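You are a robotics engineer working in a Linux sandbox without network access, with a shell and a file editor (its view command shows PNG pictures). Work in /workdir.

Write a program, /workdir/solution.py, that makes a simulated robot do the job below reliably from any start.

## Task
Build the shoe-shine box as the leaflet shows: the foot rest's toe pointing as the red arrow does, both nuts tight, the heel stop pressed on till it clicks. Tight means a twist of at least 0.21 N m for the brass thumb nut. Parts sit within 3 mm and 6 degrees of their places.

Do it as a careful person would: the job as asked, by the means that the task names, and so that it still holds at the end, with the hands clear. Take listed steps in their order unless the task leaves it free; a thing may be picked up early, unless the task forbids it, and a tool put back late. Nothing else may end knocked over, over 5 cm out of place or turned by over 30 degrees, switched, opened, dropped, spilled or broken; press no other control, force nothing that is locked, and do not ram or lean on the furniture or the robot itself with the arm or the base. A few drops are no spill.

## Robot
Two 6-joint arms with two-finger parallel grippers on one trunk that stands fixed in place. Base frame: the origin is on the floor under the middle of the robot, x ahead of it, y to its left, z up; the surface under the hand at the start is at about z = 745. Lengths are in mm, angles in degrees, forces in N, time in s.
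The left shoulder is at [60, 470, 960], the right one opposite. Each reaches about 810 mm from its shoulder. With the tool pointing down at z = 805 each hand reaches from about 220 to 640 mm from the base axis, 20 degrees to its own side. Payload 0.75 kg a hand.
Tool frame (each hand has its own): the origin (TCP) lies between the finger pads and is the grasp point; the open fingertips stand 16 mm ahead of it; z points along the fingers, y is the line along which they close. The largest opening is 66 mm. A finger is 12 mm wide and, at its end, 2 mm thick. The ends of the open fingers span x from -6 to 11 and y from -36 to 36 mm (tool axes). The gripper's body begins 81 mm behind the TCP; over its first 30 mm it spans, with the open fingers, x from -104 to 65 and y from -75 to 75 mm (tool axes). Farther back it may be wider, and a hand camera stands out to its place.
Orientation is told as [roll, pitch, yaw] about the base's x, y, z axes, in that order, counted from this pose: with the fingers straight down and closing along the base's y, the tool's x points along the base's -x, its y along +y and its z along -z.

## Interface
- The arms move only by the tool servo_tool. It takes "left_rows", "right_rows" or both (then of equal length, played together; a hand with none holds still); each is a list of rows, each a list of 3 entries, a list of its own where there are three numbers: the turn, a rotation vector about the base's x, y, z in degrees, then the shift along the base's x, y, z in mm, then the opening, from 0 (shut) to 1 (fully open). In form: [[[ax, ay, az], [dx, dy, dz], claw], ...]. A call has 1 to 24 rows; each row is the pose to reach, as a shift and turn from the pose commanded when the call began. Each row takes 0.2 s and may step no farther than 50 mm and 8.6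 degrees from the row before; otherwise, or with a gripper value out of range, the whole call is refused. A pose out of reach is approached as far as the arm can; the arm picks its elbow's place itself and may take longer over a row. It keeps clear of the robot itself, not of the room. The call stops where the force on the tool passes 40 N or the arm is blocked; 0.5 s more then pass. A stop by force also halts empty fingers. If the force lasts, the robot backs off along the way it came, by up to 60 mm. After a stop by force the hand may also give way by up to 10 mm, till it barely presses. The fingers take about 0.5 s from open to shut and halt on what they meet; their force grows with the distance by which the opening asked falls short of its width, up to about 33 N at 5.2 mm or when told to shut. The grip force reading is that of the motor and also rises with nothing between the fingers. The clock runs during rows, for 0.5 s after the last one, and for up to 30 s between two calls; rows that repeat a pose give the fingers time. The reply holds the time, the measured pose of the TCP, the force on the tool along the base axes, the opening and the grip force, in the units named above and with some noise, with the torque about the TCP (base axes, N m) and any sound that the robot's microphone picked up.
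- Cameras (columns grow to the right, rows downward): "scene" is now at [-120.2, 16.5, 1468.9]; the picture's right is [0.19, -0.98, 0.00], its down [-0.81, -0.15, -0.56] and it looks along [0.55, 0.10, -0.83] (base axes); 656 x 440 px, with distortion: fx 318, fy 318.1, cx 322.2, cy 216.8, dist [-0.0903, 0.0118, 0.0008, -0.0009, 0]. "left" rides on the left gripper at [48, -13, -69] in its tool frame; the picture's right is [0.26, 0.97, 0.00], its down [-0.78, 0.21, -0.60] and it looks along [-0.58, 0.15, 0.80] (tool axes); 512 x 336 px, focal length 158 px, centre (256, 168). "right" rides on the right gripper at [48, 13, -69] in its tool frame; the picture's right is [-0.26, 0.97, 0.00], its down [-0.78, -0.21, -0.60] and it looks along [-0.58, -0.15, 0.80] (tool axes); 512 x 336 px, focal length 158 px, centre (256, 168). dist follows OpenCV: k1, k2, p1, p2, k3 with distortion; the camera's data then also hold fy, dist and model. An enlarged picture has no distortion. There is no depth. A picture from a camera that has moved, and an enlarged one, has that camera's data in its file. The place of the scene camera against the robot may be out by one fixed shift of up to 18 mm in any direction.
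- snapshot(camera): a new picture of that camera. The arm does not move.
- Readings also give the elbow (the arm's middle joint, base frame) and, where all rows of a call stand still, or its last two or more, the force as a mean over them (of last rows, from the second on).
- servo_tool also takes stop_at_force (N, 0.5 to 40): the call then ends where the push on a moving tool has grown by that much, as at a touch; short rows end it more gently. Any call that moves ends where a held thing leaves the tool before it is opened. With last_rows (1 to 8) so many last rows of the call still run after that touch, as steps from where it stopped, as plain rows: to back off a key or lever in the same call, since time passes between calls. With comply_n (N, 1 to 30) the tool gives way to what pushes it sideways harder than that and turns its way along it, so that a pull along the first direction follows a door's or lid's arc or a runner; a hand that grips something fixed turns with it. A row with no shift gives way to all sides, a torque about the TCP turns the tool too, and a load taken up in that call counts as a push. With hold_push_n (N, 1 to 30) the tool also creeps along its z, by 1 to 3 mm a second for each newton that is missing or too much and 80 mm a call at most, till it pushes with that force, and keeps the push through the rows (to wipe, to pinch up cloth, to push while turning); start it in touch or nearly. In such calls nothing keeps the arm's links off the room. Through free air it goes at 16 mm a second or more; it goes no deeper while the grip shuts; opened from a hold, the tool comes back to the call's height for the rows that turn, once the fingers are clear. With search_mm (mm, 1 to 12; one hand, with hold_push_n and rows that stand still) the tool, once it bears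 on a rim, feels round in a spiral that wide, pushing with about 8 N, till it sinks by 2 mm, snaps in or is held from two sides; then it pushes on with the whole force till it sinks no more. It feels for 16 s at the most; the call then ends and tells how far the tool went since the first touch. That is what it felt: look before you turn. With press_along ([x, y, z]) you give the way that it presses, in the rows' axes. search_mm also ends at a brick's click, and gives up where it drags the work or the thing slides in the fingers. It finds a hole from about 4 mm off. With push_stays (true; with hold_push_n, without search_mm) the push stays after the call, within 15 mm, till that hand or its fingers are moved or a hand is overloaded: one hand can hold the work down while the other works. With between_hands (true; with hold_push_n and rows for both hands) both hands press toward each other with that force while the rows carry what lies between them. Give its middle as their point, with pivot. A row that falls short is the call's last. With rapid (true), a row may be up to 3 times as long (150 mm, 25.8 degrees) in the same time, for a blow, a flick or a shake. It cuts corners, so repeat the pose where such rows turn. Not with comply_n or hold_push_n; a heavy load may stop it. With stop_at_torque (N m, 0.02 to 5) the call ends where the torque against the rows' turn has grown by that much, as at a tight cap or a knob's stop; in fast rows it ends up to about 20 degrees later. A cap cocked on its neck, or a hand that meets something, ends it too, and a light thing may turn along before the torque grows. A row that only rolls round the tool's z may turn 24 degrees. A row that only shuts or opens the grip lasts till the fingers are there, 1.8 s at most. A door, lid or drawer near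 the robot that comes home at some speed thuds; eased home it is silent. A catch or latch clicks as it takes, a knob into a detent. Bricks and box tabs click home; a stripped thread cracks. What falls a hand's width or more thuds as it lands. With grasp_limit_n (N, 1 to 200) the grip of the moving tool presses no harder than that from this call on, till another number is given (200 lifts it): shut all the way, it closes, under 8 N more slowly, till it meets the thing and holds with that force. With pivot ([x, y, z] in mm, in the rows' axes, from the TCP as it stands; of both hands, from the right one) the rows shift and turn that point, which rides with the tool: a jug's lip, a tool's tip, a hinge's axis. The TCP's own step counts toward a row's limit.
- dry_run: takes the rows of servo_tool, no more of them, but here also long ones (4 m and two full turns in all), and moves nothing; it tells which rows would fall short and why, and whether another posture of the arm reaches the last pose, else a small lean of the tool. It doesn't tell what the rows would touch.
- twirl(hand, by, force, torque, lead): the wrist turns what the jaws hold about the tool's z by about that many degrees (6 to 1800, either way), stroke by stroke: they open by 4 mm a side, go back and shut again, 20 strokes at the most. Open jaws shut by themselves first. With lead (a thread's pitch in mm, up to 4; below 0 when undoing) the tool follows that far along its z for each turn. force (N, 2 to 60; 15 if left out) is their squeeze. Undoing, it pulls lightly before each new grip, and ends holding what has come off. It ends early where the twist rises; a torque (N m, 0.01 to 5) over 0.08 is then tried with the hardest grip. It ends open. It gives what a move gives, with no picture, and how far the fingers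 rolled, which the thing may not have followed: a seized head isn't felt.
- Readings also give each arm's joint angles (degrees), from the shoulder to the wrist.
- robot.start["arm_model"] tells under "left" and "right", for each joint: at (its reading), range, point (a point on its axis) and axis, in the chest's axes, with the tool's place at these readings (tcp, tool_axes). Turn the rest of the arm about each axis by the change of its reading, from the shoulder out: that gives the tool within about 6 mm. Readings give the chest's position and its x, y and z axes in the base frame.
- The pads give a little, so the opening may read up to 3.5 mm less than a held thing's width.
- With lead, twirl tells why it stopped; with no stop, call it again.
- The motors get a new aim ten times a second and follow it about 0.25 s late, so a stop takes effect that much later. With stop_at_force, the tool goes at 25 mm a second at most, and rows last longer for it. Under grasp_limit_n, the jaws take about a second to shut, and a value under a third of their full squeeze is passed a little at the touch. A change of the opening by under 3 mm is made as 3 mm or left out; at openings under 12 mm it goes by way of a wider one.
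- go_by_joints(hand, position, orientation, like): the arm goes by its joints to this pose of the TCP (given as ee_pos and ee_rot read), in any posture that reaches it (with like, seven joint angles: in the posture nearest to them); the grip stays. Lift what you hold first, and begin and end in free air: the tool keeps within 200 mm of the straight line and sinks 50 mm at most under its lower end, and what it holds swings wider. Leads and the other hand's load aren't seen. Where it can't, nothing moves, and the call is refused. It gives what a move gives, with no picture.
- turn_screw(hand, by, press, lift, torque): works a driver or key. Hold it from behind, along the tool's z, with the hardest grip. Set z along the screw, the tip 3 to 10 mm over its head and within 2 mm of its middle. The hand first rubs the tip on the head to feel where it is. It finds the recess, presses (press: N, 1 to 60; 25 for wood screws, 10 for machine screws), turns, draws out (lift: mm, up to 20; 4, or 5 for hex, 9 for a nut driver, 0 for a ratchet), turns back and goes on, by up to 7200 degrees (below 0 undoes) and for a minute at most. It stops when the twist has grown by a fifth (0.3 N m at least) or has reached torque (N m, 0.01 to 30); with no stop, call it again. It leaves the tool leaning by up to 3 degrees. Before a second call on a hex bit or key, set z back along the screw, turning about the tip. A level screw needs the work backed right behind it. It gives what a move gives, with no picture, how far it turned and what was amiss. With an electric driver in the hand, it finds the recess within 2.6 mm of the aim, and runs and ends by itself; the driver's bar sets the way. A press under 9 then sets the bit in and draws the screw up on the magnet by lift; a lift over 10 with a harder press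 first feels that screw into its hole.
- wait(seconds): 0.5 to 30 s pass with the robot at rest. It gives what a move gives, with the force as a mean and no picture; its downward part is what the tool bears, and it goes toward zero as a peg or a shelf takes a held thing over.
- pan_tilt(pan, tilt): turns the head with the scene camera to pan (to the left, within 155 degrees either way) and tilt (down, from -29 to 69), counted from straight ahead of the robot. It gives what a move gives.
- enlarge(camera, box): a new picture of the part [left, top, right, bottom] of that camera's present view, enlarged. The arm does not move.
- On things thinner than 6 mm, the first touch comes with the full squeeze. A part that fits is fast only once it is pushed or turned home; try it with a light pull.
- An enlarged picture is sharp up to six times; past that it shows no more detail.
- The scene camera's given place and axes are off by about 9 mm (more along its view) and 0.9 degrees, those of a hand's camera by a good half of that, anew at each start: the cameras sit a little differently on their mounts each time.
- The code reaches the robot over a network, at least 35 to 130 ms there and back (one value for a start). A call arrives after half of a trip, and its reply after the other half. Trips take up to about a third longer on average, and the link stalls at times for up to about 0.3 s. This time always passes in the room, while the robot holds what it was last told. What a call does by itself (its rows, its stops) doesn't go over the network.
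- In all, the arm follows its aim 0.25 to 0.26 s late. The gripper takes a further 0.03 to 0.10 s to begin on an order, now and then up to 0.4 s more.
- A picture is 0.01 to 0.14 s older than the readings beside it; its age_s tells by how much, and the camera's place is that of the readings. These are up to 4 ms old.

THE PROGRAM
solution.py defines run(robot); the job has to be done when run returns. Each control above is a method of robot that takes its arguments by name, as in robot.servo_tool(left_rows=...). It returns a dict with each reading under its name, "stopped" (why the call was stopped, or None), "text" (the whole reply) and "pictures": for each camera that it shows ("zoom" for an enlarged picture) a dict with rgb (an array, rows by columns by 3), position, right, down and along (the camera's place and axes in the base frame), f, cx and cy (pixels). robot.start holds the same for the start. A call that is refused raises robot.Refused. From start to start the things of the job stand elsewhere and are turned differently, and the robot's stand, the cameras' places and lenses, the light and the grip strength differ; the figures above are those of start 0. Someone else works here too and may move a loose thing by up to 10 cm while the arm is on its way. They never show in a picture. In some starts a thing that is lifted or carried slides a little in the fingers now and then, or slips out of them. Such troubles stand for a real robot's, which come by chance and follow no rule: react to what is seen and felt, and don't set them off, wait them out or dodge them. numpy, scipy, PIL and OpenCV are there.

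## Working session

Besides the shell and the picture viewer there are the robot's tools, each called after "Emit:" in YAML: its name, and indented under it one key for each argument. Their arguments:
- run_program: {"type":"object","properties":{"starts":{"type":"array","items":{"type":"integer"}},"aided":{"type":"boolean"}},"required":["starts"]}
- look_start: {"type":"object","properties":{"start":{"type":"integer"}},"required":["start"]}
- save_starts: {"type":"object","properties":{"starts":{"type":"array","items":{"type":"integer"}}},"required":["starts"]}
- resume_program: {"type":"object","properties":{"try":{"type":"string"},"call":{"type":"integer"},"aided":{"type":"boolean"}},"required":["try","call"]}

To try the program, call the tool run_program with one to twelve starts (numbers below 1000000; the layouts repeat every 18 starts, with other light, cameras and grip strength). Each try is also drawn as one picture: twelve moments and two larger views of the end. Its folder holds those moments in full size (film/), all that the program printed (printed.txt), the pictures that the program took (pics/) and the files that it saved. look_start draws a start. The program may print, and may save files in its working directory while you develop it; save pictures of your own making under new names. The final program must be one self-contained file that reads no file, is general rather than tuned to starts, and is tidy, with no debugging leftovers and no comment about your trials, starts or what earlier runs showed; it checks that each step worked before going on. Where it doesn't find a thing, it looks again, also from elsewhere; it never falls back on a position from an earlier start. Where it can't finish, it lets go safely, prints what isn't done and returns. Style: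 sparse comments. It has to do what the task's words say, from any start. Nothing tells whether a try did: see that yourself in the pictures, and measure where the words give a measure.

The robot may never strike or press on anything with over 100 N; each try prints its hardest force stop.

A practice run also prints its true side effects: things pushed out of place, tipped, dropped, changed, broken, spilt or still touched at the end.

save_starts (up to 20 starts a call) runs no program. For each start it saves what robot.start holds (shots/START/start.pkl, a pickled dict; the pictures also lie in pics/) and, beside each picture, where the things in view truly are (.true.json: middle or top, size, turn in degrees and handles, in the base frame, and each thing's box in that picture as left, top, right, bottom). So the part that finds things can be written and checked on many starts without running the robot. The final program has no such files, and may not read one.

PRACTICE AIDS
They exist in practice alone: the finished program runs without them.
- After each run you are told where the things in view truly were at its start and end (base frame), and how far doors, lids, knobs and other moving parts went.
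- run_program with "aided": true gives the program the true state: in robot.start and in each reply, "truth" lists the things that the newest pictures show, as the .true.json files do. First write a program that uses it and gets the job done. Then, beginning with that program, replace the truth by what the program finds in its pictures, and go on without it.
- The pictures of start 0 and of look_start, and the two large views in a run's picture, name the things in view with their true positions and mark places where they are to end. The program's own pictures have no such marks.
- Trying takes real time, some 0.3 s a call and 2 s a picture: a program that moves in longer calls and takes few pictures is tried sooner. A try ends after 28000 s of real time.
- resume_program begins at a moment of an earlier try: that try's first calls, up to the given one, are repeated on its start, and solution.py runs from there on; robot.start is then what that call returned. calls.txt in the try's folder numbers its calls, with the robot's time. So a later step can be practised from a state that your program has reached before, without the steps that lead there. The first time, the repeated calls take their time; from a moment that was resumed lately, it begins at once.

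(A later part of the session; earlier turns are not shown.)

```bash
cd /workdir; cat src/a_geom.py src/b_parts.py src/c_vision.py
```

```text
"""Builds the shoe-shine box. Lengths are in mm, angles in radians."""
import functools
import itertools
import re
from collections import Counter, namedtuple
from contextlib import suppress

import cv2
import numpy as np
from numpy.linalg import inv, norm
from scipy.linalg import block_diag
from scipy.optimize import least_squares
from scipy.spatial import ConvexHull, cKDTree
from scipy.spatial.transform import Rotation

cv2.setNumThreads(1)
DEG = np.pi / 180
TABLE_Z = 745.0
UP = np.array([0.0, 0.0, 1.0])
DOWN = np.diag([-1.0, 1.0, -1.0])


# ---------------------------------------------------------------- geometry

def rot_x(a):
    c, s = np.cos(a), np.sin(a)
    return np.array([[1, 0, 0], [0, c, -s], [0, s, c]])


def rot_y(a):
    c, s = np.cos(a), np.sin(a)
    return np.array([[c, 0, s], [0, 1, 0], [-s, 0, c]])


def rot_z(a):
    c, s = np.cos(a), np.sin(a)
    return np.array([[c, -s, 0], [s, c, 0], [0, 0, 1]])


def pose(p=(0, 0, 0), R=None):
    M = np.eye(4)
    M[:3, 3] = p
    if R is not None:
        M[:3, :3] = R
    return M


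def flat(x, y, z=0.0, yaw=0.0):
    return pose((x, y, z), rot_z(yaw))


def raised(M, dz):
    return pose((0, 0, dz)) @ M


def apply(M, points):
    return np.asarray(points) @ M[:3, :3].T + M[:3, 3]


def rotvec(R):
    return Rotation.from_matrix(R).as_rotvec()


def rotmat(v):
    return cv2.Rodrigues(np.array(v, float))[0]


def twist(v):
    return pose(v[:3], rotmat(v[3:]))


def untwist(M):
    return np.r_[M[:3, 3], rotvec(M[:3, :3])]


def blend(A, B, s):
    return pose(A[:3, 3] + s * (B[:3, 3] - A[:3, 3]), rotmat(s * rotvec(B[:3, :3] @ A[:3, :3].T)) @ A[:3, :3])


def yaw_of(M):
    return np.arctan2(M[1, 0] - M[0, 1], M[0, 0] + M[1, 1])


def acos(c):
    return np.arccos(min(max(c, -1.0), 1.0))


def wrap(a, period=2 * np.pi):
    return (a + period / 2) % period - period / 2


def unit(v):
    return v / (norm(v, axis=-1, keepdims=True) + 1e-12)


def spread(shift, turn):
    """Six standard deviations from mm and degrees."""
    return np.r_[np.broadcast_to(shift, 3), np.broadcast_to(turn, 3) * DEG]


class Frame:
    def __init__(self, local, parent=None, model=None, kind=None):
        self.local, self.parent, self.kind = local, parent, kind
        self.model = MODELS[kind] if kind else model

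    @property
    def world(self):
        return self.local if self.parent is None else self.parent.world @ self.local

    def chain(self):
        return [self] + (self.parent.chain() if self.parent else [])

    def attach(self, parent):
        world = self.world
        self.parent, self.local = parent, world if parent is None else inv(parent.world) @ world


class Model:
    """A union of convex solids, each given as (corner points, material)."""

    def __init__(self, *solids, step=1.0):
        planes, owner, edges, self.faces = [], [], [], []
        for k, (points, _) in enumerate(solids):
            hull = ConvexHull(points)
            _, first, face = np.unique(hull.equations.round(4) + 0.0, axis=0, return_index=True, return_inverse=True)
            face = face.ravel()
            for i, j in zip(*np.nonzero(face[:, None] < face[hull.neighbors])):
                a, b = points[np.delete(hull.simplices[i], j)]
                n = int(np.ceil(norm(b - a) / step))
                sides = hull.equations[[i, hull.neighbors[i, j]], :3].ravel()
                edges.append(np.c_[a + np.outer(np.arange(n) + 0.5, (b - a) / n), np.tile(np.r_[(b - a) / n, sides], (n, 1))])
            planes.append(hull.equations[first])
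            owner += [k] * len(first)
        self.planes, self.owner = np.vstack(planes), np.array(owner)
        self.first = np.searchsorted(self.owner, np.arange(len(solids)))
        self.material = np.array([m for _, m in solids])
        self.points, self.steps, self.side_a, self.side_b = np.split(np.vstack(edges), 4, axis=1)
        self.smooth = (self.side_a * self.side_b).sum(1) > np.cos(24 * DEG)
        self.solids = [p for p, _ in solids]
        self.corners = np.vstack(self.solids)
        self.low, self.high = self.corners.min(0), self.corners.max(0)
        self.centre, self.lengthwise = (self.low + self.high) / 2, np.eye(3)[np.argmax(self.high - self.low)]
        self.radius = norm(self.corners - self.centre, axis=1).max()
        cloud = np.vstack([self.corners, self.points])
        self.cloud = cloud[np.unique((cloud // 5).astype(int), axis=0, return_index=True)[1]]
        self.body = self.solids[0] if self.radius > 160 else self.corners[ConvexHull(self.corners).vertices]

    def cast(self, origin, rays):
        """Distance along each ray to the first hit, and the plane that is hit."""
        slope = rays @ self.planes[:, :3].T
        slope[slope == 0] = 1e-12
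        t = -(self.planes[:, :3] @ origin + self.planes[:, 3]) / slope
        inward = np.where(slope < 0, t, -np.inf)
        enter = np.maximum.reduceat(inward, self.first, axis=1)
        leave = np.minimum.reduceat(np.where(slope > 0, t, np.inf), self.first, axis=1)
        enter[(enter > leave) | (enter < 0)] = np.inf
        solid = enter.argmin(1)
        return enter.min(1), np.where(self.owner == solid[:, None], inward, -np.inf).argmax(1)

    def distance(self, points):
        """A lower bound on the distance of each point; negative inside."""
        d = points @ self.planes[:, :3].T + self.planes[:, 3]
        return np.maximum.reduceat(d, self.first, axis=-1).min(-1)


def gap(a, A, b, B, enough=30.0):
    """Distance between two models at poses A and B, where it is under `enough`."""
    M, least = inv(A) @ B, enough
    if norm(apply(M, b.centre) - a.centre) < a.radius + b.radius + enough:
        for solid, other in ((a, b), (b, a)):
            p = apply(M, other.cloud)
            p = p[((p > solid.low - enough) & (p < solid.high + enough)).all(1)]
            least = min(least, solid.distance(p).min()) if len(p) else least
            M = inv(M)
    return least


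def slab(outline, z0, z1, material):
    return np.array([(x, y, z) for x, y in outline for z in (z0, z1)], float), material


def box(x, y, z, material):
    """Each of x, y, z is a (low, high) pair or a width about zero."""
    spans = [(-s / 2, s / 2) if np.isscalar(s) else s for s in (x, y, z)]
    return np.array(list(itertools.product(*spans)), float), material


def lathe(x, y, profile, material, sides=24):
    a = np.arange(sides) * 2 * np.pi / sides
    return np.vstack([np.c_[x + r * np.cos(a), y + r * np.sin(a), np.full(sides, z)] for r, z in profile]), material


def disc(x, y, diameter, z, material):
    return lathe(x, y, [(diameter / 2, z - 0.1), (diameter / 2, z + 0.02)], material)


def rounded(length, width, radius):
    a = np.linspace(0, np.pi / 2, 6)
    return [(sx * (length / 2 - radius + radius * np.cos(t)), sy * (width / 2 - radius + radius * np.sin(t)))
            for sx in (-1, 1) for sy in (-1, 1) for t in a]


# ---------------------------------------------------------------- the kit (origin: middle of the underside)

CLOTH, PINE, WALNUT, RED, BRASS, BLACK, STEEL, HOLE, BIRCH, PAPER, FINGER, ROBOT = range(12)
SIGNS = (-1, 1)
CORNERS = ((1, 1), (-1, 1), (-1, -1), (1, -1))
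SOLE = [(-94.5, 11), (-93.6, 15), (-91.5, 18.4), (-88.5, 20.4), (-84.5, 21.5), (38, 29.2), (45, 29.1), (52, 28),
        (89.5, 18.2), (94, 16.4), (97.2, 13.1), (99, 9.4), (99.5, 5.4)]


def peg(x, y, diameter, z0, z1):
    r = diameter / 2
    return lathe(x, y, [(r, z0), (r, z1 - 2.2), (r - 1, z1)], PINE)


def board(length, height, material, bevels=1):
    """A 6 mm board that is bevelled along its lower edge, or along both."""
    profile = [(1.6, 0), (3, 3.4)] + ([(3, height - 3.4), (1.6, height)] if bevels == 2 else [(3, height)])
    return np.array([(a * length / 2, b * y, z) for a, b in CORNERS for y, z in profile]), material


MODELS = {
    "floor": Model(slab(rounded(280, 190, 8), 3, 21, PINE), box(200, 120, (0, 3), HOLE),
                   slab([(40.7, -94.9), (40.7, -77.5), (60, -86.2)], 20.9, 21.02, STEEL),
                   *[box((112 * a - 8.2, 112 * a + 8.2), (66 * b - 8.2, 66 * b + 8.2), (20.9, 21.02), HOLE) for a, b in CORNERS],
                   *[lathe(112 * a, 0, [(2.9, 21), (2.9, 141.8), (2.1, 143)], STEEL, 16) for a in SIGNS]),
    "post": Model(box(15.6, 15.6, (0, 14), WALNUT), box((-14, 3.9), (-14, 3.9), (14, 98), WALNUT),
                  box((-7, 14), (-7, 14), (14, 98), WALNUT), box((11.1, 14), (-14, -7), (14, 98), WALNUT),
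                  box((-14, -7), (11.1, 14), (14, 98), WALNUT), peg(0, 0, 8, 98, 110)),
    "side wall": Model(board(209, 37, RED), box((-104.5, -3.6), 6, (37, 55), RED), box((3.6, 104.5), 6, (37, 55), RED)),
    "end wall": Model(board(117, 83, RED, 2)),
    "divider": Model(board(139.6, 37, PINE), box(163, 6, (37, 55), PINE)),
    "rail": Model(slab(rounded(28, 160, 3.5), 0, 14, WALNUT), disc(0, 0, 6.7, 14, HOLE),
                  *[disc(0, 66 * a, 8.5, 14, HOLE) for a in SIGNS]),
    "bridge": Model(slab(rounded(256, 40, 6.5), 0, 14, PINE), *[disc(112 * a, 0, 6.9, 14, HOLE) for a in SIGNS],
                    *[peg(45 * a, 0, 10, 14, 25) for a in SIGNS]),
    "nut": Model(lathe(0, 0, [(9.5, 0), (9.5, 6)], BRASS), lathe(0, 0, [(14.7, 6), (14.7, 15), (13.7, 16)], BRASS),
                 disc(0, 0, 6.4, 16, HOLE)),
    "pillar": Model(lathe(0, 0, [(14, 0), (14, 11), (11, 16.6)], WALNUT), lathe(0, 0, [(11, 16.6), (14, 22), (14, 34)], WALNUT),
                    peg(0, 0, 10, 34, 45)),
    "foot rest": Model(slab(SOLE + [(x, -y) for x, y in SOLE], 0, 13, PINE), *[disc(45 * a, 0, 10.5, 13, HOLE) for a in SIGNS],
                       *[lathe(-77, 10 * a, [(2.5, 13), (2.5, 22)], STEEL, 16) for a in SIGNS],
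                       *[box((x - 3, x + 3), 33.4, (12.9, 13.02), STEEL) for x in (-22.3, -10.3, 1.7, 13.7, 25.7, 61.7, 73.7)]),
    "heel stop": Model(slab(rounded(17.8, 37.6, 4.5), 0, 16.5, BLACK)),
    "rack": Model(box((-115, 178), 224, (0, 6), BIRCH), box((127, 178), 224, (6, 21), BIRCH),
                  *[box((x + 8 * a - 4.5, x + 8 * a + 4.5), 90, (6, 20), BIRCH) for x in (-94, -47, 0, 47, 94) for a in SIGNS]),
    "leaflet": Model((np.array([(x, y, z) for x, z in ((0, 0), (140, 252), (150, 0)) for y in (-211, 211)], float), PAPER)),
}
KIT = {"bridge": 1, "foot rest": 1, "rail": 2, "post": 4, "pillar": 2, "nut": 2, "heel stop": 1}
HALF_TURNS = [flat(0, 0), flat(0, 0, 0, np.pi)]
QUARTER_TURNS = [flat(0, 0, 0, k * np.pi / 2) for k in range(4)]
ROUND = ("nut", "pillar")
RESTS = {"post": [rot_y(a * DEG) for a in (0, 90, 76, 104)], "pillar": [rot_y(0), rot_y(np.pi / 2)]}
RACK_SLOTS = ((-94, "divider"), (-47, "side wall"), (0, "side wall"), (47, "end wall"), (94, "end wall"))

# Per material: mean tone, its scatter, and how the hues go with each other and with brightness.
TONES = np.array([
    (.01, .00, 4.68, .025, .02, .30, .30, .04, .03), (.36, -.27, 4.89, .03, .045, .36, -.42, -.10, .16),
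    (.42, -.17, 3.95, .04, .06, .65, -.77, -.11, .16), (1.06, -.05, 3.79, .10, .045, .30, 1.03, -.08, .12),
    (.24, -.61, 4.81, .05, .21, .51, -.29, -.11, .45), (.12, .08, 3.71, .025, .025, .39, .07, .03, .04),
    (.25, -.12, 4.80, .08, .14, .45, -.50, .00, .00), (.44, -.39, 3.60, .15, .25, .60, -.50, .00, .00),
    (.29, -.19, 4.50, .025, .035, .38, -.34, -.07, .05), (.15, .03, 5.10, .022, .03, .25, .00, .00, .00),
    (.13, .05, 3.83, .03, .03, .49, .00, .02, .02), (.13, .05, 3.83, .03, .03, .49, .00, .02, .02)])
TONE_MEAN = TONES[:, :3]
TONE_ROOT = np.array([np.array([[1, -a, a * c - b], [0, 1, -c], [0, 0, 1]]) / t[3:6, None] for t in TONES for a, b, c in [t[6:]]])

FINGER_TIP = [(-1.45, 0, 16), (8.75, 0, 16), (-1.45, 1, 16), (8.75, 1, 16),
              (-17.25, 4.2, -30), (17.15, 5.1, -30), (-15.25, 21.8, -30), (17.15, 23.8, -30)]
FINGER_BASE = [(x, y, z) for x, z in ((-17, -28), (17.5, -28), (-29, -58), (26, -42), (26, -58)) for y in (5, 27)]


def fingers(width, material):
    solids = [(FINGER_TIP, material), (FINGER_BASE, ROBOT)]
    return Model(*[((np.array(p) + [0, width / 2, 0]) * [1, s, 1], m) for p, m in solids for s in SIGNS],
                 step=1.0 if material == FINGER else 4.0)


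# ---------------------------------------------------------------- fitting models to pictures

class View:
    """An undistorted picture, the frame of its camera and what may hide things in it."""

    def __init__(self, picture, frame, cloth=None, blockers=()):
        self.frame, self.cloth, self.blockers = frame, cloth, list(blockers)
        self.f, self.centre = picture["f"], np.array([picture["cx"], picture["cy"]]) - 0.5
        self.rgb = cv2.GaussianBlur(picture["rgb"].astype(np.float32), (0, 0), 0.8)
        self.size = np.array(self.rgb.shape[1::-1])

    def project(self, p):
        return self.centre + self.f * p[..., :2] / np.maximum(p[..., 2:], 1.0)

    def pixels(self, points):
        return self.project(apply(inv(self.frame.world), points))

    def holds(self, uv, margin=0):
        return ((uv >= margin) & (uv <= self.size - 1 - margin)).all(-1)

    def rays(self, uv):
        return unit(np.c_[(uv - self.centre) / self.f, np.ones(len(uv))]) @ self.frame.world[:3, :3].T

    def colours(self, uv, image=None):
        uv = uv.astype(np.float32)
        return cv2.remap(self.rgb if image is None else image, uv[..., 0], uv[..., 1], cv2.INTER_LINEAR,
                         borderMode=cv2.BORDER_REPLICATE)

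    def trace(self, uv, things, blocked=True, subject=None):
        """Distance, material and surface normal of what each pixel shows; the subject wins over what it touches."""
        eye, rays = self.frame.world[:3, 3], self.rays(uv)
        depth = (eye[2] - TABLE_Z + 2) / np.maximum(-rays[:, 2], 1e-3)
        material, normal = np.full(len(uv), CLOTH), np.tile(UP, (len(uv), 1))
        for thing in itertools.chain(things, self.blockers if blocked else ()):
            M, model = thing.world, thing.model
            to_centre = apply(M, model.centre) - eye
            near = np.nonzero(to_centre @ to_centre - np.maximum(rays @ to_centre, 0) ** 2 < model.radius ** 2)[0]
            if len(near):
                t, plane = model.cast((eye - M[:3, 3]) @ M[:3, :3], rays[near] @ M[:3, :3])
                t += 2.5 * (subject not in (None, thing) and thing.kind is not None)
                hit = t < depth[near]
                near, plane = near[hit], plane[hit]
                depth[near], material[near] = t[hit], model.material[model.owner[plane]]
                normal[near] = model.planes[plane, :3] @ M[:3, :3].T
        return depth, material, normal


def tone(rgb):
    """Two hue coordinates and the brightness, all logarithmic."""
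    c = np.log(rgb + 6.0)
    return np.stack([c[..., 0] - c[..., 1], c[..., 2] - c[..., 1], c.mean(-1)], -1)


def cloth_tone(view):
    """The camera's colour cast and exposure, as the table's cloth shows them."""
    x, y = np.meshgrid(np.arange(240, 700, 8), np.arange(-440, 560, 8))
    uv = view.pixels(np.c_[x.ravel(), y.ravel(), np.full(x.size, TABLE_Z)])
    t = tone(view.colours(uv[view.holds(uv, 3)][None]))[0]
    t = t[t[:, 2] > np.median(t[:, 2]) - 0.6]
    return np.median(t[t[:, 0] < np.percentile(t[:, 0], 10) + 0.08], axis=0) - [0, 0, 4.78]


def mismatch(view, rgb, material):
    """Squared distance of colours from the materials' tones; red or green at full scale may be brighter than it shows."""
    d = tone(rgb) - view.cloth - TONE_MEAN[material]
    d = np.einsum("...ij,...j->...i", TONE_ROOT[material], d)
    d[..., :2] *= 1 - np.clip((rgb[..., :2] - 238) / 14, 0, 0.9) * (d[..., :2] * [-1, 1] > 0)
    return (d * d).sum(-1)


def likeness(view, rgb, material):
    """From 0 to 1: how well the colours suit the materials."""
    return np.ones(rgb.shape[:-1]) if view.cloth is None else 1 / (1 + (mismatch(view, rgb, material) / 16) ** 2)


def materials(view, rgb):
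    """The probability of each material, along a new last axis."""
    odds = np.full(rgb.shape[:-1] + (len(TONES),), 1e-9, np.float32)
    for m in (CLOTH, PINE, WALNUT, RED, BRASS, BLACK, BIRCH, PAPER):
        odds[..., m] = np.linalg.det(TONE_ROOT[m]) ** 0.7 / (1 + mismatch(view, rgb, m) / 6) ** 4
    odds[..., PAPER] *= np.clip((252 - rgb[..., 0]) / 10, 0.1, 1)
    return odds / odds.sum(-1, keepdims=True)


class Edges:
    """Points on a thing's visible edges and how much each place along their normals looks like that edge."""

    def __init__(self, view, thing, things, reach, most=350):
        self.view, self.thing, self.reach, self.count = view, thing, reach, 0
        model, M = thing.model, inv(view.frame.world) @ thing.world
        to_eye = inv(M)[:3, 3] - model.points
        front_a, front_b = (to_eye * model.side_a).sum(1) > 0, (to_eye * model.side_b).sum(1) > 0
        i = np.nonzero(np.where(model.smooth, front_a != front_b, front_a | front_b))[0]
        p = apply(M, model.points[i])
        uv = view.project(p)
        step = view.project(p + model.steps[i] @ M[:3, :3].T) - uv
        length = norm(step, axis=1) * (view.holds(uv, 5) & (p[:, 2] > 20))
        keep = np.diff(np.cumsum(length) // max(3.0, length.sum() / (3 * most)), prepend=0) > 0
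        if not keep.any():
            return
        i, p, uv, along = i[keep], p[keep], uv[keep], unit(step[keep])
        across = along[:, ::-1] * [1, -1]
        things = [thing] + [t for t in things if t is not thing]
        depth, material, normal = view.trace(np.vstack([uv, uv - 2.5 * across, uv + 2.5 * across]), things, subject=thing)
        material, normal = material.reshape(3, -1)[1:], normal.reshape(3, -1, 3)[1:]
        keep = (depth[:len(uv)] > norm(p, axis=1) - 0.4) & (material != ROBOT).all(0)
        keep &= (material[0] != material[1]) | ((normal[0] * normal[1]).sum(1) < 0.8)
        keep = np.nonzero(keep)[0]
        keep = keep[::len(keep) // most + 1]
        self.count = len(keep)
        if self.count:
            self.index, self.p, self.uv, self.across = i[keep], p[keep], uv[keep], across[keep]
            self.material, self.normal = material[:, keep], normal[:, keep]
            self.search(along[keep])

    def search(self, along):
        view, offsets = self.view, np.arange(-self.reach - 3, self.reach + 4)
        grid = self.uv[:, None] + offsets[:, None] * self.across[:, None]
        rgb = sum(view.colours(grid + s * along[:, None]) for s in (-2, 0, 2)) / 3
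        slope = norm(rgb[:, 2:] - rgb[:, :-2], axis=2)
        lo, mid, hi = slope[:, 1:-3], slope[:, 2:-2], slope[:, 3:-1]
        before, after = rgb[:, :-6], rgb[:, 6:]
        contrast = norm(after - before, axis=2) / (0.06 * np.minimum(before, after).mean(2) + 7)
        score = ((mid >= lo) & (mid > hi) & view.holds(grid[:, 3:-3], 2)) * contrast ** 3 / (1 + contrast ** 3)
        score *= np.minimum(mid / (0.25 * norm(after - before, axis=2) + 1e-6), 1) ** 2
        for side, rgb in enumerate((before, after)):
            material = self.material[side][:, None]
            floor = np.where(material == CLOTH, 0.3, 0.1)
            score *= floor + (1 - floor) * likeness(view, rgb, material)
        rise = self.normal[1, :, 2] - self.normal[0, :, 2]
        lit = (self.material[0] == self.material[1]) & (abs(rise) > 0.7)
        score[lit[:, None] & ((after - before).sum(2) * rise[:, None] < 0)] *= 0.2
        best, rows = np.argsort(-score, axis=1)[:, :4], np.arange(self.count)[:, None]
        self.weight = score[rows, best]
        self.offset = best - self.reach + np.clip(0.5 * (hi - lo) / np.maximum(2 * mid - lo - hi, 1e-6), -0.5, 0.5)[rows, best]

    def jacobian(self, frames):
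        view, p = self.view, self.p
        camera = view.frame.world
        pull = np.c_[self.across, -(self.across * p[:, :2]).sum(1) / p[:, 2]] * (view.f / p[:, 2:])
        columns = []
        for frame in frames:
            sign = (frame in self.thing.chain()) - (frame in view.frame.chain())
            M = inv(frame.world) @ camera
            force = sign * pull @ M[:3, :3].T
            columns += [force, np.cross(apply(M, p), force)]
        return np.hstack(columns)

    def support(self, within=1.3):
        """Number of points that have their edge where the model puts it."""
        return (self.weight * np.exp(-0.5 * (self.offset / within) ** 2)).max(1).sum() if self.count else 0.0

    def share(self, within=1.3):
        return self.support(within) / max(self.count, 12)


def settle(J, offset, weight, info, pull, x, widths):
    """Robust least squares, narrowing in on the edge candidates."""
    for width in widths:
        w = weight * np.exp(-0.5 * ((offset - (J @ x)[:, None]) / width) ** 2)
        total = w.sum(1)
        trust = total / (total + 0.1) / max(width, 2.0) ** 2
        H = (J.T * trust) @ J + info
        x = np.linalg.solve(H, J.T @ (trust * (w * offset).sum(1) / (total + 1e-9)) + pull)
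    return x, H, np.log1p(w.max(1) / 0.1).sum()


def fit(pairs, free, things=(), reach=None, rounds=(6, 4)):
    """Moves the free frames until the models lie on the pictures' edges.

    pairs: (view, thing); free: frame -> six standard deviations or a covariance, in its own axes.
    Returns the edges of each pair and the covariance of the frames.
    """
    frames = list(free)
    prior = [frame.local for frame in frames]
    cov = block_diag(*[np.diag(s ** 2) if s.ndim == 1 else s for s in free.values()]) + 1e-12 * np.eye(6 * len(frames))
    H = info = inv(cov)
    for k, span in enumerate(((reach,) if reach else ()) + rounds):
        edges = [e for e in (Edges(view, thing, things, span) for view, thing in pairs) if e.count]
        if not edges:
            break
        J = np.vstack([e.jacobian(frames) for e in edges])
        offset, weight = np.vstack([e.offset for e in edges]), np.vstack([e.weight for e in edges])
        away = np.concatenate([untwist(inv(M) @ frame.local) for M, frame in zip(prior, frames)])
        starts, widths = [np.zeros(len(info))], [2.5, 2, 1.5, 1.2, 1.2]
        if reach and k == 0:
            trials = np.random.default_rng(0).standard_normal((1500, len(info))) @ np.linalg.cholesky(cov).T
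            some = slice(None, None, len(J) // 250 + 1)
            width = max(reach / 9, 2.0)
            miss = (offset[some] - (trials @ J[some].T)[..., None]).astype(np.float32) / width
            votes = (weight[some].astype(np.float32) / (1 + miss * miss) ** 2).max(2).sum(1)
            starts += list(trials[np.argsort(-votes)[:7]])
            widths = [width * 1.3, width, width, width * 0.7, 2.5, 2, 2, 1.5]
        results = [settle(J, offset, weight, info, -info @ away, x, widths) for x in starts]
        x, H, _ = max(results, key=lambda r: r[2] - 3 * (r[0] + away) @ info @ (r[0] + away))
        for frame, v in zip(frames, x.reshape(-1, 6)):
            frame.local = frame.local @ twist(v)
    return [Edges(view, thing, things, 4) for view, thing in pairs], inv(H)


def mosaic(tiles, f=1000.0):
    """Joins enlarged pictures from one camera pose."""
    ends = [(np.array([[0, 0], t["rgb"].shape[1::-1]]) - [t["cx"], t["cy"]]) * f / t["f"] for t in tiles]
    low, high = np.floor(np.min(ends, (0, 1))), np.max(ends, (0, 1))
    rgb = np.zeros((*(high - low).astype(int)[::-1], 3), np.uint8)
    for tile, (corner, _) in sorted(zip(tiles, ends), key=lambda pair: pair[0]["f"]):
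        k = f / tile["f"]
        cv2.warpAffine(tile["rgb"], np.c_[k * np.eye(2), corner - low + (k - 1) / 2], rgb.shape[1::-1], rgb,
                       cv2.INTER_LINEAR, cv2.BORDER_TRANSPARENT)
    return dict(tiles[0], rgb=rgb, f=f, cx=-low[0], cy=-low[1])
```

```bash
cd /workdir; cat src/d_find.py; cat x/tail.py
```

```text
# ---------------------------------------------------------------- finding things on the table

LOOKS_LIKE = np.eye(len(TONES), dtype=np.float32)
for _material, _seen_as, _weight in ((PINE, BIRCH, 0.8), (PINE, BRASS, 0.6), (WALNUT, BIRCH, 0.4), (WALNUT, PAPER, 0.25),
                                     (BIRCH, PINE, 0.5), (BIRCH, WALNUT, 0.4), (STEEL, slice(1, None), 0.7), (HOLE, slice(1, None), 0.7)):
    LOOKS_LIKE[_material, _seen_as] = _weight


def family(thing, things):
    return [thing] + [t for t in things if t is not thing and thing in t.chain()]


def rest_on(kind, R, x, y, ground=TABLE_Z):
    """The pose with this turn whose middle is over (x, y) and whose lowest point is on the ground."""
    model = MODELS[kind]
    centre = R @ model.centre
    return pose((x - centre[0], y - centre[1], ground - (model.corners @ R[2]).min()), R)


def loose(thing, shift, turn, lift=0.2, tilt=0.1):
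    """Covariance, in the thing's own axes, of a pose that is mostly free along the table."""
    R, c = thing.world[:3, :3].T, thing.model.centre
    J = np.block([[R, np.cross(np.eye(3), c) @ R], [np.zeros((3, 3)), R]])
    return J @ np.diag(spread((shift, shift, lift), (tilt, tilt, turn)) ** 2) @ J.T


def leeway(thing):
    """How far a resting thing may be off in height and tilt: a leaning one more."""
    return (3, 6) if abs(wrap(acos(thing.world[2, 2]), np.pi / 2)) > 4 * DEG else (0.5, 0.1)


def colour_share(view, thing, things):
    """How well the colours suit the thing where it should show, and how much of it shows."""
    corners = view.pixels(apply(thing.world, thing.model.corners))
    uv = np.random.default_rng(0).uniform(corners.min(0), corners.max(0), (400, 2))
    depth, material, _ = view.trace(uv, [thing], False)
    own = material != CLOTH
    shown = own & view.holds(uv) & (view.trace(uv, [t for t in things if t is not thing])[0] > depth)
    if shown.sum() < 5:
        return 0.0, 0.0
    odds = materials(view, view.colours(uv[shown][None]))[0]
    return (odds * LOOKS_LIKE[material[shown]]).sum(1).mean(), shown.sum() / own.sum()


class Survey:
    """A view laid flat on the table's plane, searched by colour and outline."""

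    CELL, LOW, HIGH = 2.5, np.array([150, -760]), np.array([1100, 860])

    def __init__(self, view, table=None):
        self.view, self.eye = view, view.frame.world[:3, 3]
        x, y = np.meshgrid(*[np.arange(a, b, self.CELL) for a, b in zip(self.LOW, self.HIGH)], indexing="ij")
        p = apply(inv(view.frame.world), np.stack([x, y, np.full_like(x, TABLE_Z)], -1))
        uv = view.project(p)
        self.seen = view.holds(uv) & (p[..., 2] > 20)
        self.odds = np.zeros((*x.shape, len(TONES)), np.float32)
        self.odds[self.seen] = materials(view, view.colours(uv)[self.seen])
        self.table = self.outline_of(CLOTH, 3) if table is None else table
        self.seen &= ~self.cover(view.blockers)

    def outline_of(self, material, size, within=1):
        mask = cv2.morphologyEx(((self.odds[..., material] > 0.7) * within).astype(np.uint8), cv2.MORPH_OPEN, np.ones((size, size)))
        contour = max(cv2.findContours(mask, cv2.RETR_EXTERNAL, cv2.CHAIN_APPROX_SIMPLE)[0], key=cv2.contourArea)
        return (cv2.convexHull(contour)[:, 0, ::-1] * self.CELL + self.LOW).astype(np.float32)

    def cells(self, points):
        scale = (self.eye[2] - TABLE_Z) / np.maximum(self.eye[2] - points[..., 2:], 10)
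        return (self.eye[:2] + (points[..., :2] - self.eye[:2]) * scale - self.LOW) / self.CELL

    def above(self, cell, z):
        return self.eye[:2] + (cell * self.CELL + self.LOW - self.eye[:2]) * (self.eye[2] - z) / (self.eye[2] - TABLE_Z)

    def fill(self, outlines):
        mask = np.zeros(self.seen.shape, np.uint8)
        for cells in outlines:
            cv2.fillConvexPoly(mask, cv2.convexHull(np.clip(cells[:, ::-1], -9e3, 9e3).round().astype(np.int32)), 1)
        return mask > 0

    def cover(self, things):
        return self.fill(self.cells(apply(t.world, p)) for t in things for p in t.model.solids)

    def leaflet(self):
        inside = cv2.erode(self.fill([(self.table - self.LOW) / self.CELL]).astype(np.uint8), np.ones((21, 21)))
        inside = inside * (cv2.blur(self.odds[..., CLOTH], (5, 5)) < 0.03)
        hull = self.outline_of(PAPER, 2, inside)
        sides = np.roll(hull, -1, 0) - hull
        k = np.argmax(abs(sides[:, 1]) * (hull[:, 0] < hull[:, 0].min() + 90))
        yaw = wrap(np.arctan2(-sides[k, 0], sides[k, 1]), np.pi)
        local = (hull - hull[k]) @ rot_z(yaw)[:2, :2]
        front = local[local[:, 0] < 25, 1]
        return flat(*hull[k], TABLE_Z, yaw) @ flat(0, (front.min() + front.max()) / 2)

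    def candidates(self, thing, things, count):
        """The likeliest (turn, cell) of the thing among what the other things leave unexplained."""
        kin = family(thing, things)
        others = [t for t in things if t not in kin]
        own = thing.model.material[0]
        evidence = self.odds @ LOOKS_LIKE[[t.model.material[0] for t in kin]].max(0)
        evidence *= 1 - 0.4 * self.cover([t for t in others if t.kind == "leaflet"])
        evidence = np.where(self.cover([t for t in others if t.kind in ("rack", "floor")]),
                            self.odds[..., own] * (1, 0.3)[own in (PINE, BIRCH)], evidence)
        hidden = self.cover([t for t in others if t.kind not in ("rack", "floor", "leaflet")]) | ~self.seen
        inner, outer = (cv2.blur(np.where(hidden, fill, evidence), (2, 2)) for fill in (0.3, 0.1))
        stride = 1 + (thing.model.radius > 40) + (thing.model.radius > 140)
        seeds = cv2.blur(outer, (5, 5)) * self.fill([(self.table - self.LOW) / self.CELL])
        seeds = np.argwhere(seeds[::stride, ::stride] > 0.25) * stride
        shape = np.vstack([apply(inv(thing.world) @ t.world, t.model.body) for t in kin]) - thing.model.centre
        tiles, found = seeds // 40, []
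        for tile in np.unique(tiles, axis=0):
            cells = seeds[(tiles == tile).all(1)]
            for rest in RESTS.get(thing.kind, [np.eye(3)]):
                upright, body = rest[2, 2] > 0.99, shape @ rest.T
                height = TABLE_Z - body[:, 2].min()
                centre = np.r_[self.above(cells.mean(0), height), height]
                period = np.pi * {"post": 0.5, "rack": 2}.get(upright and thing.kind, 1)
                steps = 1 if upright and thing.kind in ROUND else int(period * norm(body[:, :2], axis=1).max() / (4 + 2 * stride)) + 2
                for yaw in np.arange(steps) * period / steps:
                    at = cells[:, None] + self.template(self.cells(centre + body @ rot_z(yaw).T) - cells.mean(0), 1 + stride / 2)
                    at = np.ravel_multi_index((at[..., 0], at[..., 1]), inner.shape, mode="clip")
                    score = inner.take(at[:, :64]).mean(1) - 0.7 * outer.take(at[:, 64:]).mean(1)
                    found += [(score[k] + 0.04 * upright, rot_z(yaw) @ rest, cells[k]) for k in np.argsort(-score)[:2]]
        chosen = []
        for score, R, cell in sorted(found, key=lambda f: -f[0]):
            if score < 0.2 or len(chosen) == count:
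                break
            near = [S for S, c in chosen if norm(cell - c) * self.CELL < 12 + 0.1 * thing.model.radius]
            if not any(abs(R[2, 2] - S[2, 2]) < 0.5 and (thing.kind in ROUND + ("post",) or np.trace(R @ S.T) > 2.5) for S in near):
                chosen.append((R, cell))
        return chosen

    @staticmethod
    def template(cells, margin):
        """64 cells inside an outline and 32 just outside."""
        hull = cv2.convexHull(cells.astype(np.float32))[:, 0]
        hull = np.vstack([hull, hull[:1]])
        arc = np.r_[0, np.cumsum(norm(np.diff(hull, axis=0), axis=1))]
        ring = np.stack([np.interp(np.arange(32) * arc[-1] / 32, arc, c) for c in hull.T], 1)
        out = unit((np.roll(ring, -1, 0) - np.roll(ring, 1, 0))[:, ::-1] * [1, -1]) * margin
        return np.vstack([ring - out, 0.6 * ring + 0.4 * ring.mean(0), ring + 1.2 * out]).round().astype(int)

    def poses(self, thing, things, count):
        others = [t for t in things if thing not in t.chain()]
        for R, cell in self.candidates(thing, things, count):
            height = rest_on(thing.kind, R, 0, 0)[2, 3] + R[2] @ thing.model.centre
            for rise in (0, 6, 21):
                x, y = self.above(cell, height + rise)
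                if abs(ground_at(x, y, others) - TABLE_Z - rise) < 2 or rise == 0 and ground_at(x, y, others) < TABLE_Z + 7:
                    for turn in HALF_TURNS[:1 + (thing.kind in ("foot rest", "floor") or R[2, 2] < 0.9)]:
                        yield rest_on(thing.kind, turn[:3, :3] @ R, x, y, TABLE_Z + rise)


def judge(thing, things, views, reach=None):
    """Fits the thing, with what it carries, to the views and tells from 0 to 1 how well it fits."""
    kin = family(thing, things)
    others = [t for t in things if t not in kin]
    tilt = acos(thing.world[2, 2])
    leaning = leeway(thing)[0] > 1
    free = loose(thing, 5, 5 if thing.model.radius > 70 else 14, *leeway(thing))
    edges, _ = fit([(v, t) for v in views for t in kin], {thing: free}, others + kin, reach, (4,))
    colours, shown = np.array([colour_share(e.view, e.thing, others + kin) for e in edges]).T
    if shown.max() < 0.1 or any(gap(thing.model, thing.world, t.model, t.world, 0) < -4.5 for t in others):
        return 0.0
    score = np.average(np.sqrt([e.share() for e in edges] * colours), weights=shown)
    return score * shown.max() ** 0.25 * (0.85 if leaning else 0.92 if tilt > 0.5 else 1)


def by_arrow(floor, views):
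    """The floor's pose, turned about if that is where its red arrow is."""
    spots = np.array([apply(floor.world @ M, [(44, -90, 21), (44, -82, 21), (47, -86, 21), (53, -86, 21)]) for M in HALF_TURNS])
    red = sum(materials(v, v.colours(v.pixels(spots)))[..., RED] * v.holds(v.pixels(spots)) for v in views)
    return floor.local @ HALF_TURNS[red.sum(1).argmax()]


def locate(lost, things, survey, shunned=()):
    """Finds the lost things among the known ones, the surest first, but not at shunned poses; returns those that stay lost."""
    view, lost = survey.view, list(lost)
    for least in (0.66, 0.5, 0.4):
        known = [t for t in things if not set(lost) & set(t.chain())]
        options = []
        for thing in {t.kind: t for t in lost}.values():
            present, before = known + family(thing, things), thing.local
            count = 2 + 2 * sum(t.kind == thing.kind for t in lost) * (1 + (thing.kind in RESTS)) - (thing.model.radius > 150)
            for thing.local in list(survey.poses(thing, present, count)):
                score = judge(thing, present, [view], int(11 * view.f / (survey.eye[2] - TABLE_Z)))
                if score > least and all(norm((thing.local - M)[:3] @ np.r_[thing.model.centre, 1]) > 12 for M in shunned):
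                    options.append((score + 0.0005 * thing.model.radius, thing.kind, thing.local, survey.cover([thing])))
            thing.local = before
        taken = np.zeros_like(survey.seen)
        for _, kind, M, mask in sorted(options, key=lambda o: -o[0]):
            thing = next((t for t in lost if t.kind == kind), None)
            if thing and (mask & taken).sum() < 0.4 * mask.sum():
                about_turn = kind == "floor" and M[:3, 0] @ thing.local[:3, 0] < 0
                thing.local, taken = M @ HALF_TURNS[int(about_turn)], taken | mask
                lost.remove(thing)
        if not lost:
            break
    return lost


def ground_at(x, y, things):
    """The height of the table, or of the floor or rack, under a point."""
    tops = [TABLE_Z]
    for thing in things:
        if thing.kind in ("rack", "floor"):
            eye = apply(inv(thing.world), (x, y, TABLE_Z + 30))
            tops.append(TABLE_Z + 30 - thing.model.cast(eye, -UP[None])[0][0])
    return max(tops)


# ======== DEV TAIL
import os, pickle, time, traceback, sys
np.set_printoptions(precision=2, suppress=True, linewidth=200)
DUMP = True
_U6 = np.array([1, 1, 1, DEG, DEG, DEG])
_S = {'n': 0, 'img': 0, 'depth': 0, 'shop': None, 'quiet': 0, 't': 0}
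def log(*a):
    with open('log.txt', 'a') as f: print('%4d' % _S['n'], ' ' * _S['depth'], *a, file=f)
def p6(M): return '[%s]' % ' '.join('%.1f' % v for v in untwist(M) / _U6)
def pf(M): return '(%.1f %.1f %.1f y%.1f t%.1f)' % (*M[:3, 3], yaw_of(M) / DEG, acos(abs(M[2, 2])) / DEG)
class _Robot:
    def __init__(s, r): s.r, s.start, s.Refused = r, r.start, r.Refused
    def __getattr__(s, k):
        f = getattr(s.r, k)
        def g(*a, **kw):
            _S['n'] += 1
            rep = f(*a, **kw)
            with open('replies.txt', 'a') as o: print(_S['n'], k, {x: y for x, y in kw.items() if 'rows' not in x}, rep.get('text'), file=o)
            if rep.get('stopped'): log('STOPPED', k, rep['stopped'])
            for line in (rep.get('text') or '').split('\n'):
                if any(w in line.lower() for w in ('sound', 'heard', 'click', 'thud')): log('SOUND', line[:150])
            _S['t'] = rep.get('time', _S['t'])
            if rep.get('truth') and rep.get('pictures'): _S['truth'] = rep['truth']
            return rep
        return g
def _draw(v, es):
    o = (255 * (np.clip(v.rgb[:, :, ::-1], 0, 255) / 255) ** .7).astype('u1').copy()
    for e in es:
        if e.view is v and e.count:
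            for u, k in zip(e.uv, (e.weight * np.exp(-.5 * (e.offset / 1.3) ** 2)).max(1)):
                cv2.circle(o, tuple(np.round(u * 16).astype(int)), 6, (0, 255, 0) if k > .3 else (0, 0, 255), -1, cv2.LINE_8, 4)
    return o
_fit = fit
def fit(pairs, free, things=(), reach=None, rounds=(6, 4)):
    before = {f: f.local for f in free}
    if DUMP and not _S['quiet'] and len(free) > 1:
        os.makedirs('dump', exist_ok=True); _P(open('dump/%03d.pkl' % (_S['img'] + 1), 'wb')).dump((pairs, free, list(things), reach))
    es, cov = _fit(pairs, free, things, reach, rounds)
    if not _S['quiet']:
        _S['img'] += 1; os.makedirs('ov', exist_ok=True)
        views = list(dict.fromkeys(v for v, _ in pairs))
        for k, v in enumerate(views): cv2.imwrite('ov/%03d_%d.jpg' % (_S['img'], k), _draw(v, es), [1, 88])
        sh = {}
        for e in es: sh.setdefault(e.thing, []).append(e)
        log('fit#%d' % _S['img'], ' '.join('%s:%.2f/%d' % ((t.kind or 'x')[:4], sum(e.support() for e in x) / max(sum(e.count for e in x), 1), sum(e.count for e in x)) for t, x in list(sh.items()) if sum(e.count for e in x) > 30),
            '|', ' '.join('%s%s' % ((f.kind or 'T')[:4], p6(inv(before[f]) @ f.local)) for f in list(free)[:3]))
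    return es, cov
def _hush(f):
    def g(*a, **k):
        _S['quiet'] += 1
        try: return f(*a, **k)
        finally: _S['quiet'] -= 1
    return g
locate = _hush(locate); Bench.refit = _hush(Bench.refit)
def truth(self, point, *names):
    self.scene_picture(around(point, 60, 30))
    for t in _S.get('truth', []):
        if any(n in t['name'] for n in names): log('TRUE', {k: v for k, v in t.items() if k not in ('box', 'size')})
def _short(x):
    if isinstance(x, Arm): return x.name[0].upper()
    if isinstance(x, Frame): return '%s%s' % (x.kind, pf(x.world))
    if isinstance(x, Grasp): return 'g' + pf(x.pose)
    if isinstance(x, Step): return x.kind
    if isinstance(x, np.ndarray) and x.shape == (4, 4): return pf(x)
    if isinstance(x, (bool, np.bool_, str, int, type(None))): return str(x)
    if isinstance(x, float): return '%.2f' % x
    return '.'
def _wrap(cls, name):
    f = getattr(cls, name)
    def g(self, *a, **k):
        log(name, *map(_short, a), 't%.0f c%.0f' % (_S['t'], time.process_time())); _S['depth'] += 1
        try:
            r = f(self, *a, **k)
            if isinstance(r, (bool, np.bool_, float)): log('->', _short(r))
            return r
        finally: _S['depth'] -= 1
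    setattr(cls, name, g)
for _n in 'calibrate_mounts first_survey calibrate_joints inspect approach pick put insert verify carry bring_floor let_go thread_in seat tighten press_heel recover trace_slip set_aside lose reset search resurvey rake make_room go_on_with park centre_on twist_home reach_to_touch'.split():
    if hasattr(Job, _n): _wrap(Job, _n)
_print = print
def print(*a, **k):
    _print(*a, **k)
    if 'file' not in k: log('PRINT', *a)
    if a and isinstance(a[0], str) and a[0] == 'Setback:':
        if not isinstance(a[1], Setback): log(traceback.format_exc())
        _S['sb'] = _S.get('sb', 0) + 1
        if _S['sb'] >= globals().get('MOST_SETBACKS', 14): raise KeyboardInterrupt
_straight = Rig.straight
def _straight2(self, arm, M, *a, **k):
    _straight(self, arm, M, *a, **k)
    W = arm.tool.world; P = np.eye(4) if arm.held is None else arm.held.local
    log('  mv', 'miss', (W @ P)[:3, 3] - (M @ P)[:3, 3], rotvec(W[:3, :3] @ M[:3, :3].T) / DEG, 'F', arm.force, 'w', arm.width)
Rig.straight = _straight2
def _after(name):
    f = getattr(Rig, name)
    def g(self, arm, *a, **k):
        f(self, arm, *a, **k); log('  ' + name, arm.name[0], '%.0f' % (a[0] / DEG if name == 'roll' else a[1][-1]), 'twist %.2f' % arm.twist, 'F', arm.force, self.other(arm).force, 'w', arm.width, pf(inv(self.floor.world) @ arm.tool.world @ pose(TIP, DOWN)))
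    setattr(Rig, name, g)
_after('roll'); _after('lean')
_send = Rig.send
def _send2(self, aims, **k):
    d = {a.name: dict(n=_S['n'] + 1, aim0=a.aim.copy(), r0=a.reading.copy(), track=np.array(t), slack=a.slack.copy(), play=a.play.copy(), off=a.offsets.copy(), held=a.held and a.held.kind, opening=a.opening, k=k) for a, t in aims.items()}
    try: _send(self, aims, **k)
    finally:
        for a in aims: d[a.name].update(r1=a.reading.copy(), F=a.force, w=a.width)
        with open('moves.pkl', 'ab') as f: pickle.dump(d, f)
Rig.send = _send2
_align = Shop.align
def _align2(self, arm, goal, *a, **k):
    r = _align(self, arm, goal, *a, **k); log('  off', p6(inv(goal) @ inv(self.floor.world) @ arm.held.world)); return r
Shop.align = _align2
_verify = Job.verify
def _verify2(self, arm, thing, step, M):
    sight = self.sight
    def spy(*a, **k):
        r = sight(*a, **k); C = pose(thing.model.centre); log('  PLACED', thing.kind, p6(inv(M @ C) @ thing.local @ C), '%.2f' % r[thing]); return r
    self.sight = spy
    try: _verify(self, arm, thing, step, M)
    finally: del self.sight
    if step.part is None: log('  NOT ACCEPTED')
Job.verify = _verify2
class _P(pickle.Pickler):
    def persistent_id(s, o):
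        if isinstance(o, Model): return ('m', ([k for k, m in {**MODELS, 'BODY': BODY, 'LINK': LINK, 'PLATE': BASE_PLATE.model}.items() if m is o] or [round(2 * o.solids[1][:, 1].min())])[0])
        if isinstance(o, np.ndarray) and o.ndim == 3 and o.size > 1e5: return ('i', cv2.imencode('.jpg', o.round().astype('u1'), [1, 98, cv2.IMWRITE_JPEG_SAMPLING_FACTOR, cv2.IMWRITE_JPEG_SAMPLING_FACTOR_444])[1].tobytes())
        if o is EYE: return ('c', 'EYE')
        if isinstance(o, _Robot): return ('r', 0)
        if isinstance(o, type) and globals().get(o.__name__) is o and o.__name__ in ('View', 'Frame', 'Arm', 'Job', 'Grasp', 'Step', 'Move', 'Gate'): return ('c', o.__name__)
    def reducer_override(s, o):
        if type(o) in (View, Frame, Arm, Job, Step): return object.__new__, (type(o),), o.__dict__
        if type(o) in (Grasp, Gate, Move): return type(o), tuple(o)
        return NotImplemented
def load_state(path, robot=None):
    u = pickle.Unpickler(open(path, 'rb'))
    class U(pickle.Unpickler):
        def persistent_load(s, i): return cv2.imdecode(np.frombuffer(i[1], 'u1'), 1).astype('f4') if i[0] == 'i' else ({**MODELS, 'BODY': BODY, 'LINK': LINK, 'PLATE': BASE_PLATE.model}.get(i[1]) or blind_fingers(i[1])) if i[0] == 'm' else robot if i[0] == 'r' else globals()[i[1]]
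    return U(open(path, 'rb')).load()
def _checkpoint(self, extra=None):
    os.makedirs('ck', exist_ok=True); rep = self.reply; self.reply = {k: v for k, v in rep.items() if k != 'pictures'}
    _P(open('ck/%d.pkl' % _S['n'], 'wb')).dump((self, _S['n'], extra or _S.get('extra'))); self.reply = rep; log('CK')
_advance = Job.advance
def _advance2(self):
    if self.ready: _checkpoint(self)
    return _advance(self)
Job.advance = _advance2
def run(robot):
    r = _Robot(robot); _S['t'] = 0
    try:
        if RESUME:
            shop, _S['n'], extra = min((load_state('/workdir/' + p, r) for p in RESUME.split(',')), key=lambda s: abs(s[0].reply['time'] - robot.start.get('time', 0)))
            for k, v in dict(clicked=False, ready=True, surveyed=False, shunned=[], site_pose=shop.floor.world, setbacks=0).items(): shop.__dict__.setdefault(k, v)
            for a in shop.arms: a.__dict__.setdefault('adrift', False); a.__dict__.setdefault('target', None)
            for g, g2 in zip(shop.steps, leaflet_steps()):
                for s, s2 in zip(g, g2): s.proud = s2.proud; s.__dict__.setdefault('done', s.part is not None)
            if 'left_ee_pos' in robot.start: shop.take(robot.start)
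            _S['shop'] = shop
            if 'experiment' in globals(): return experiment(shop, extra)
        else: shop = _S['shop'] = Job(r)
        shop.build(); shop.finish()
    except (Exception, KeyboardInterrupt) as e:
        log(traceback.format_exc()); print('EXC', repr(e))
    _print('placed', sum(s.done for g in _S['shop'].steps for s in g), 'of 18')
    log('END t%.0f c%.0f' % (_S['t'], time.process_time()))
```

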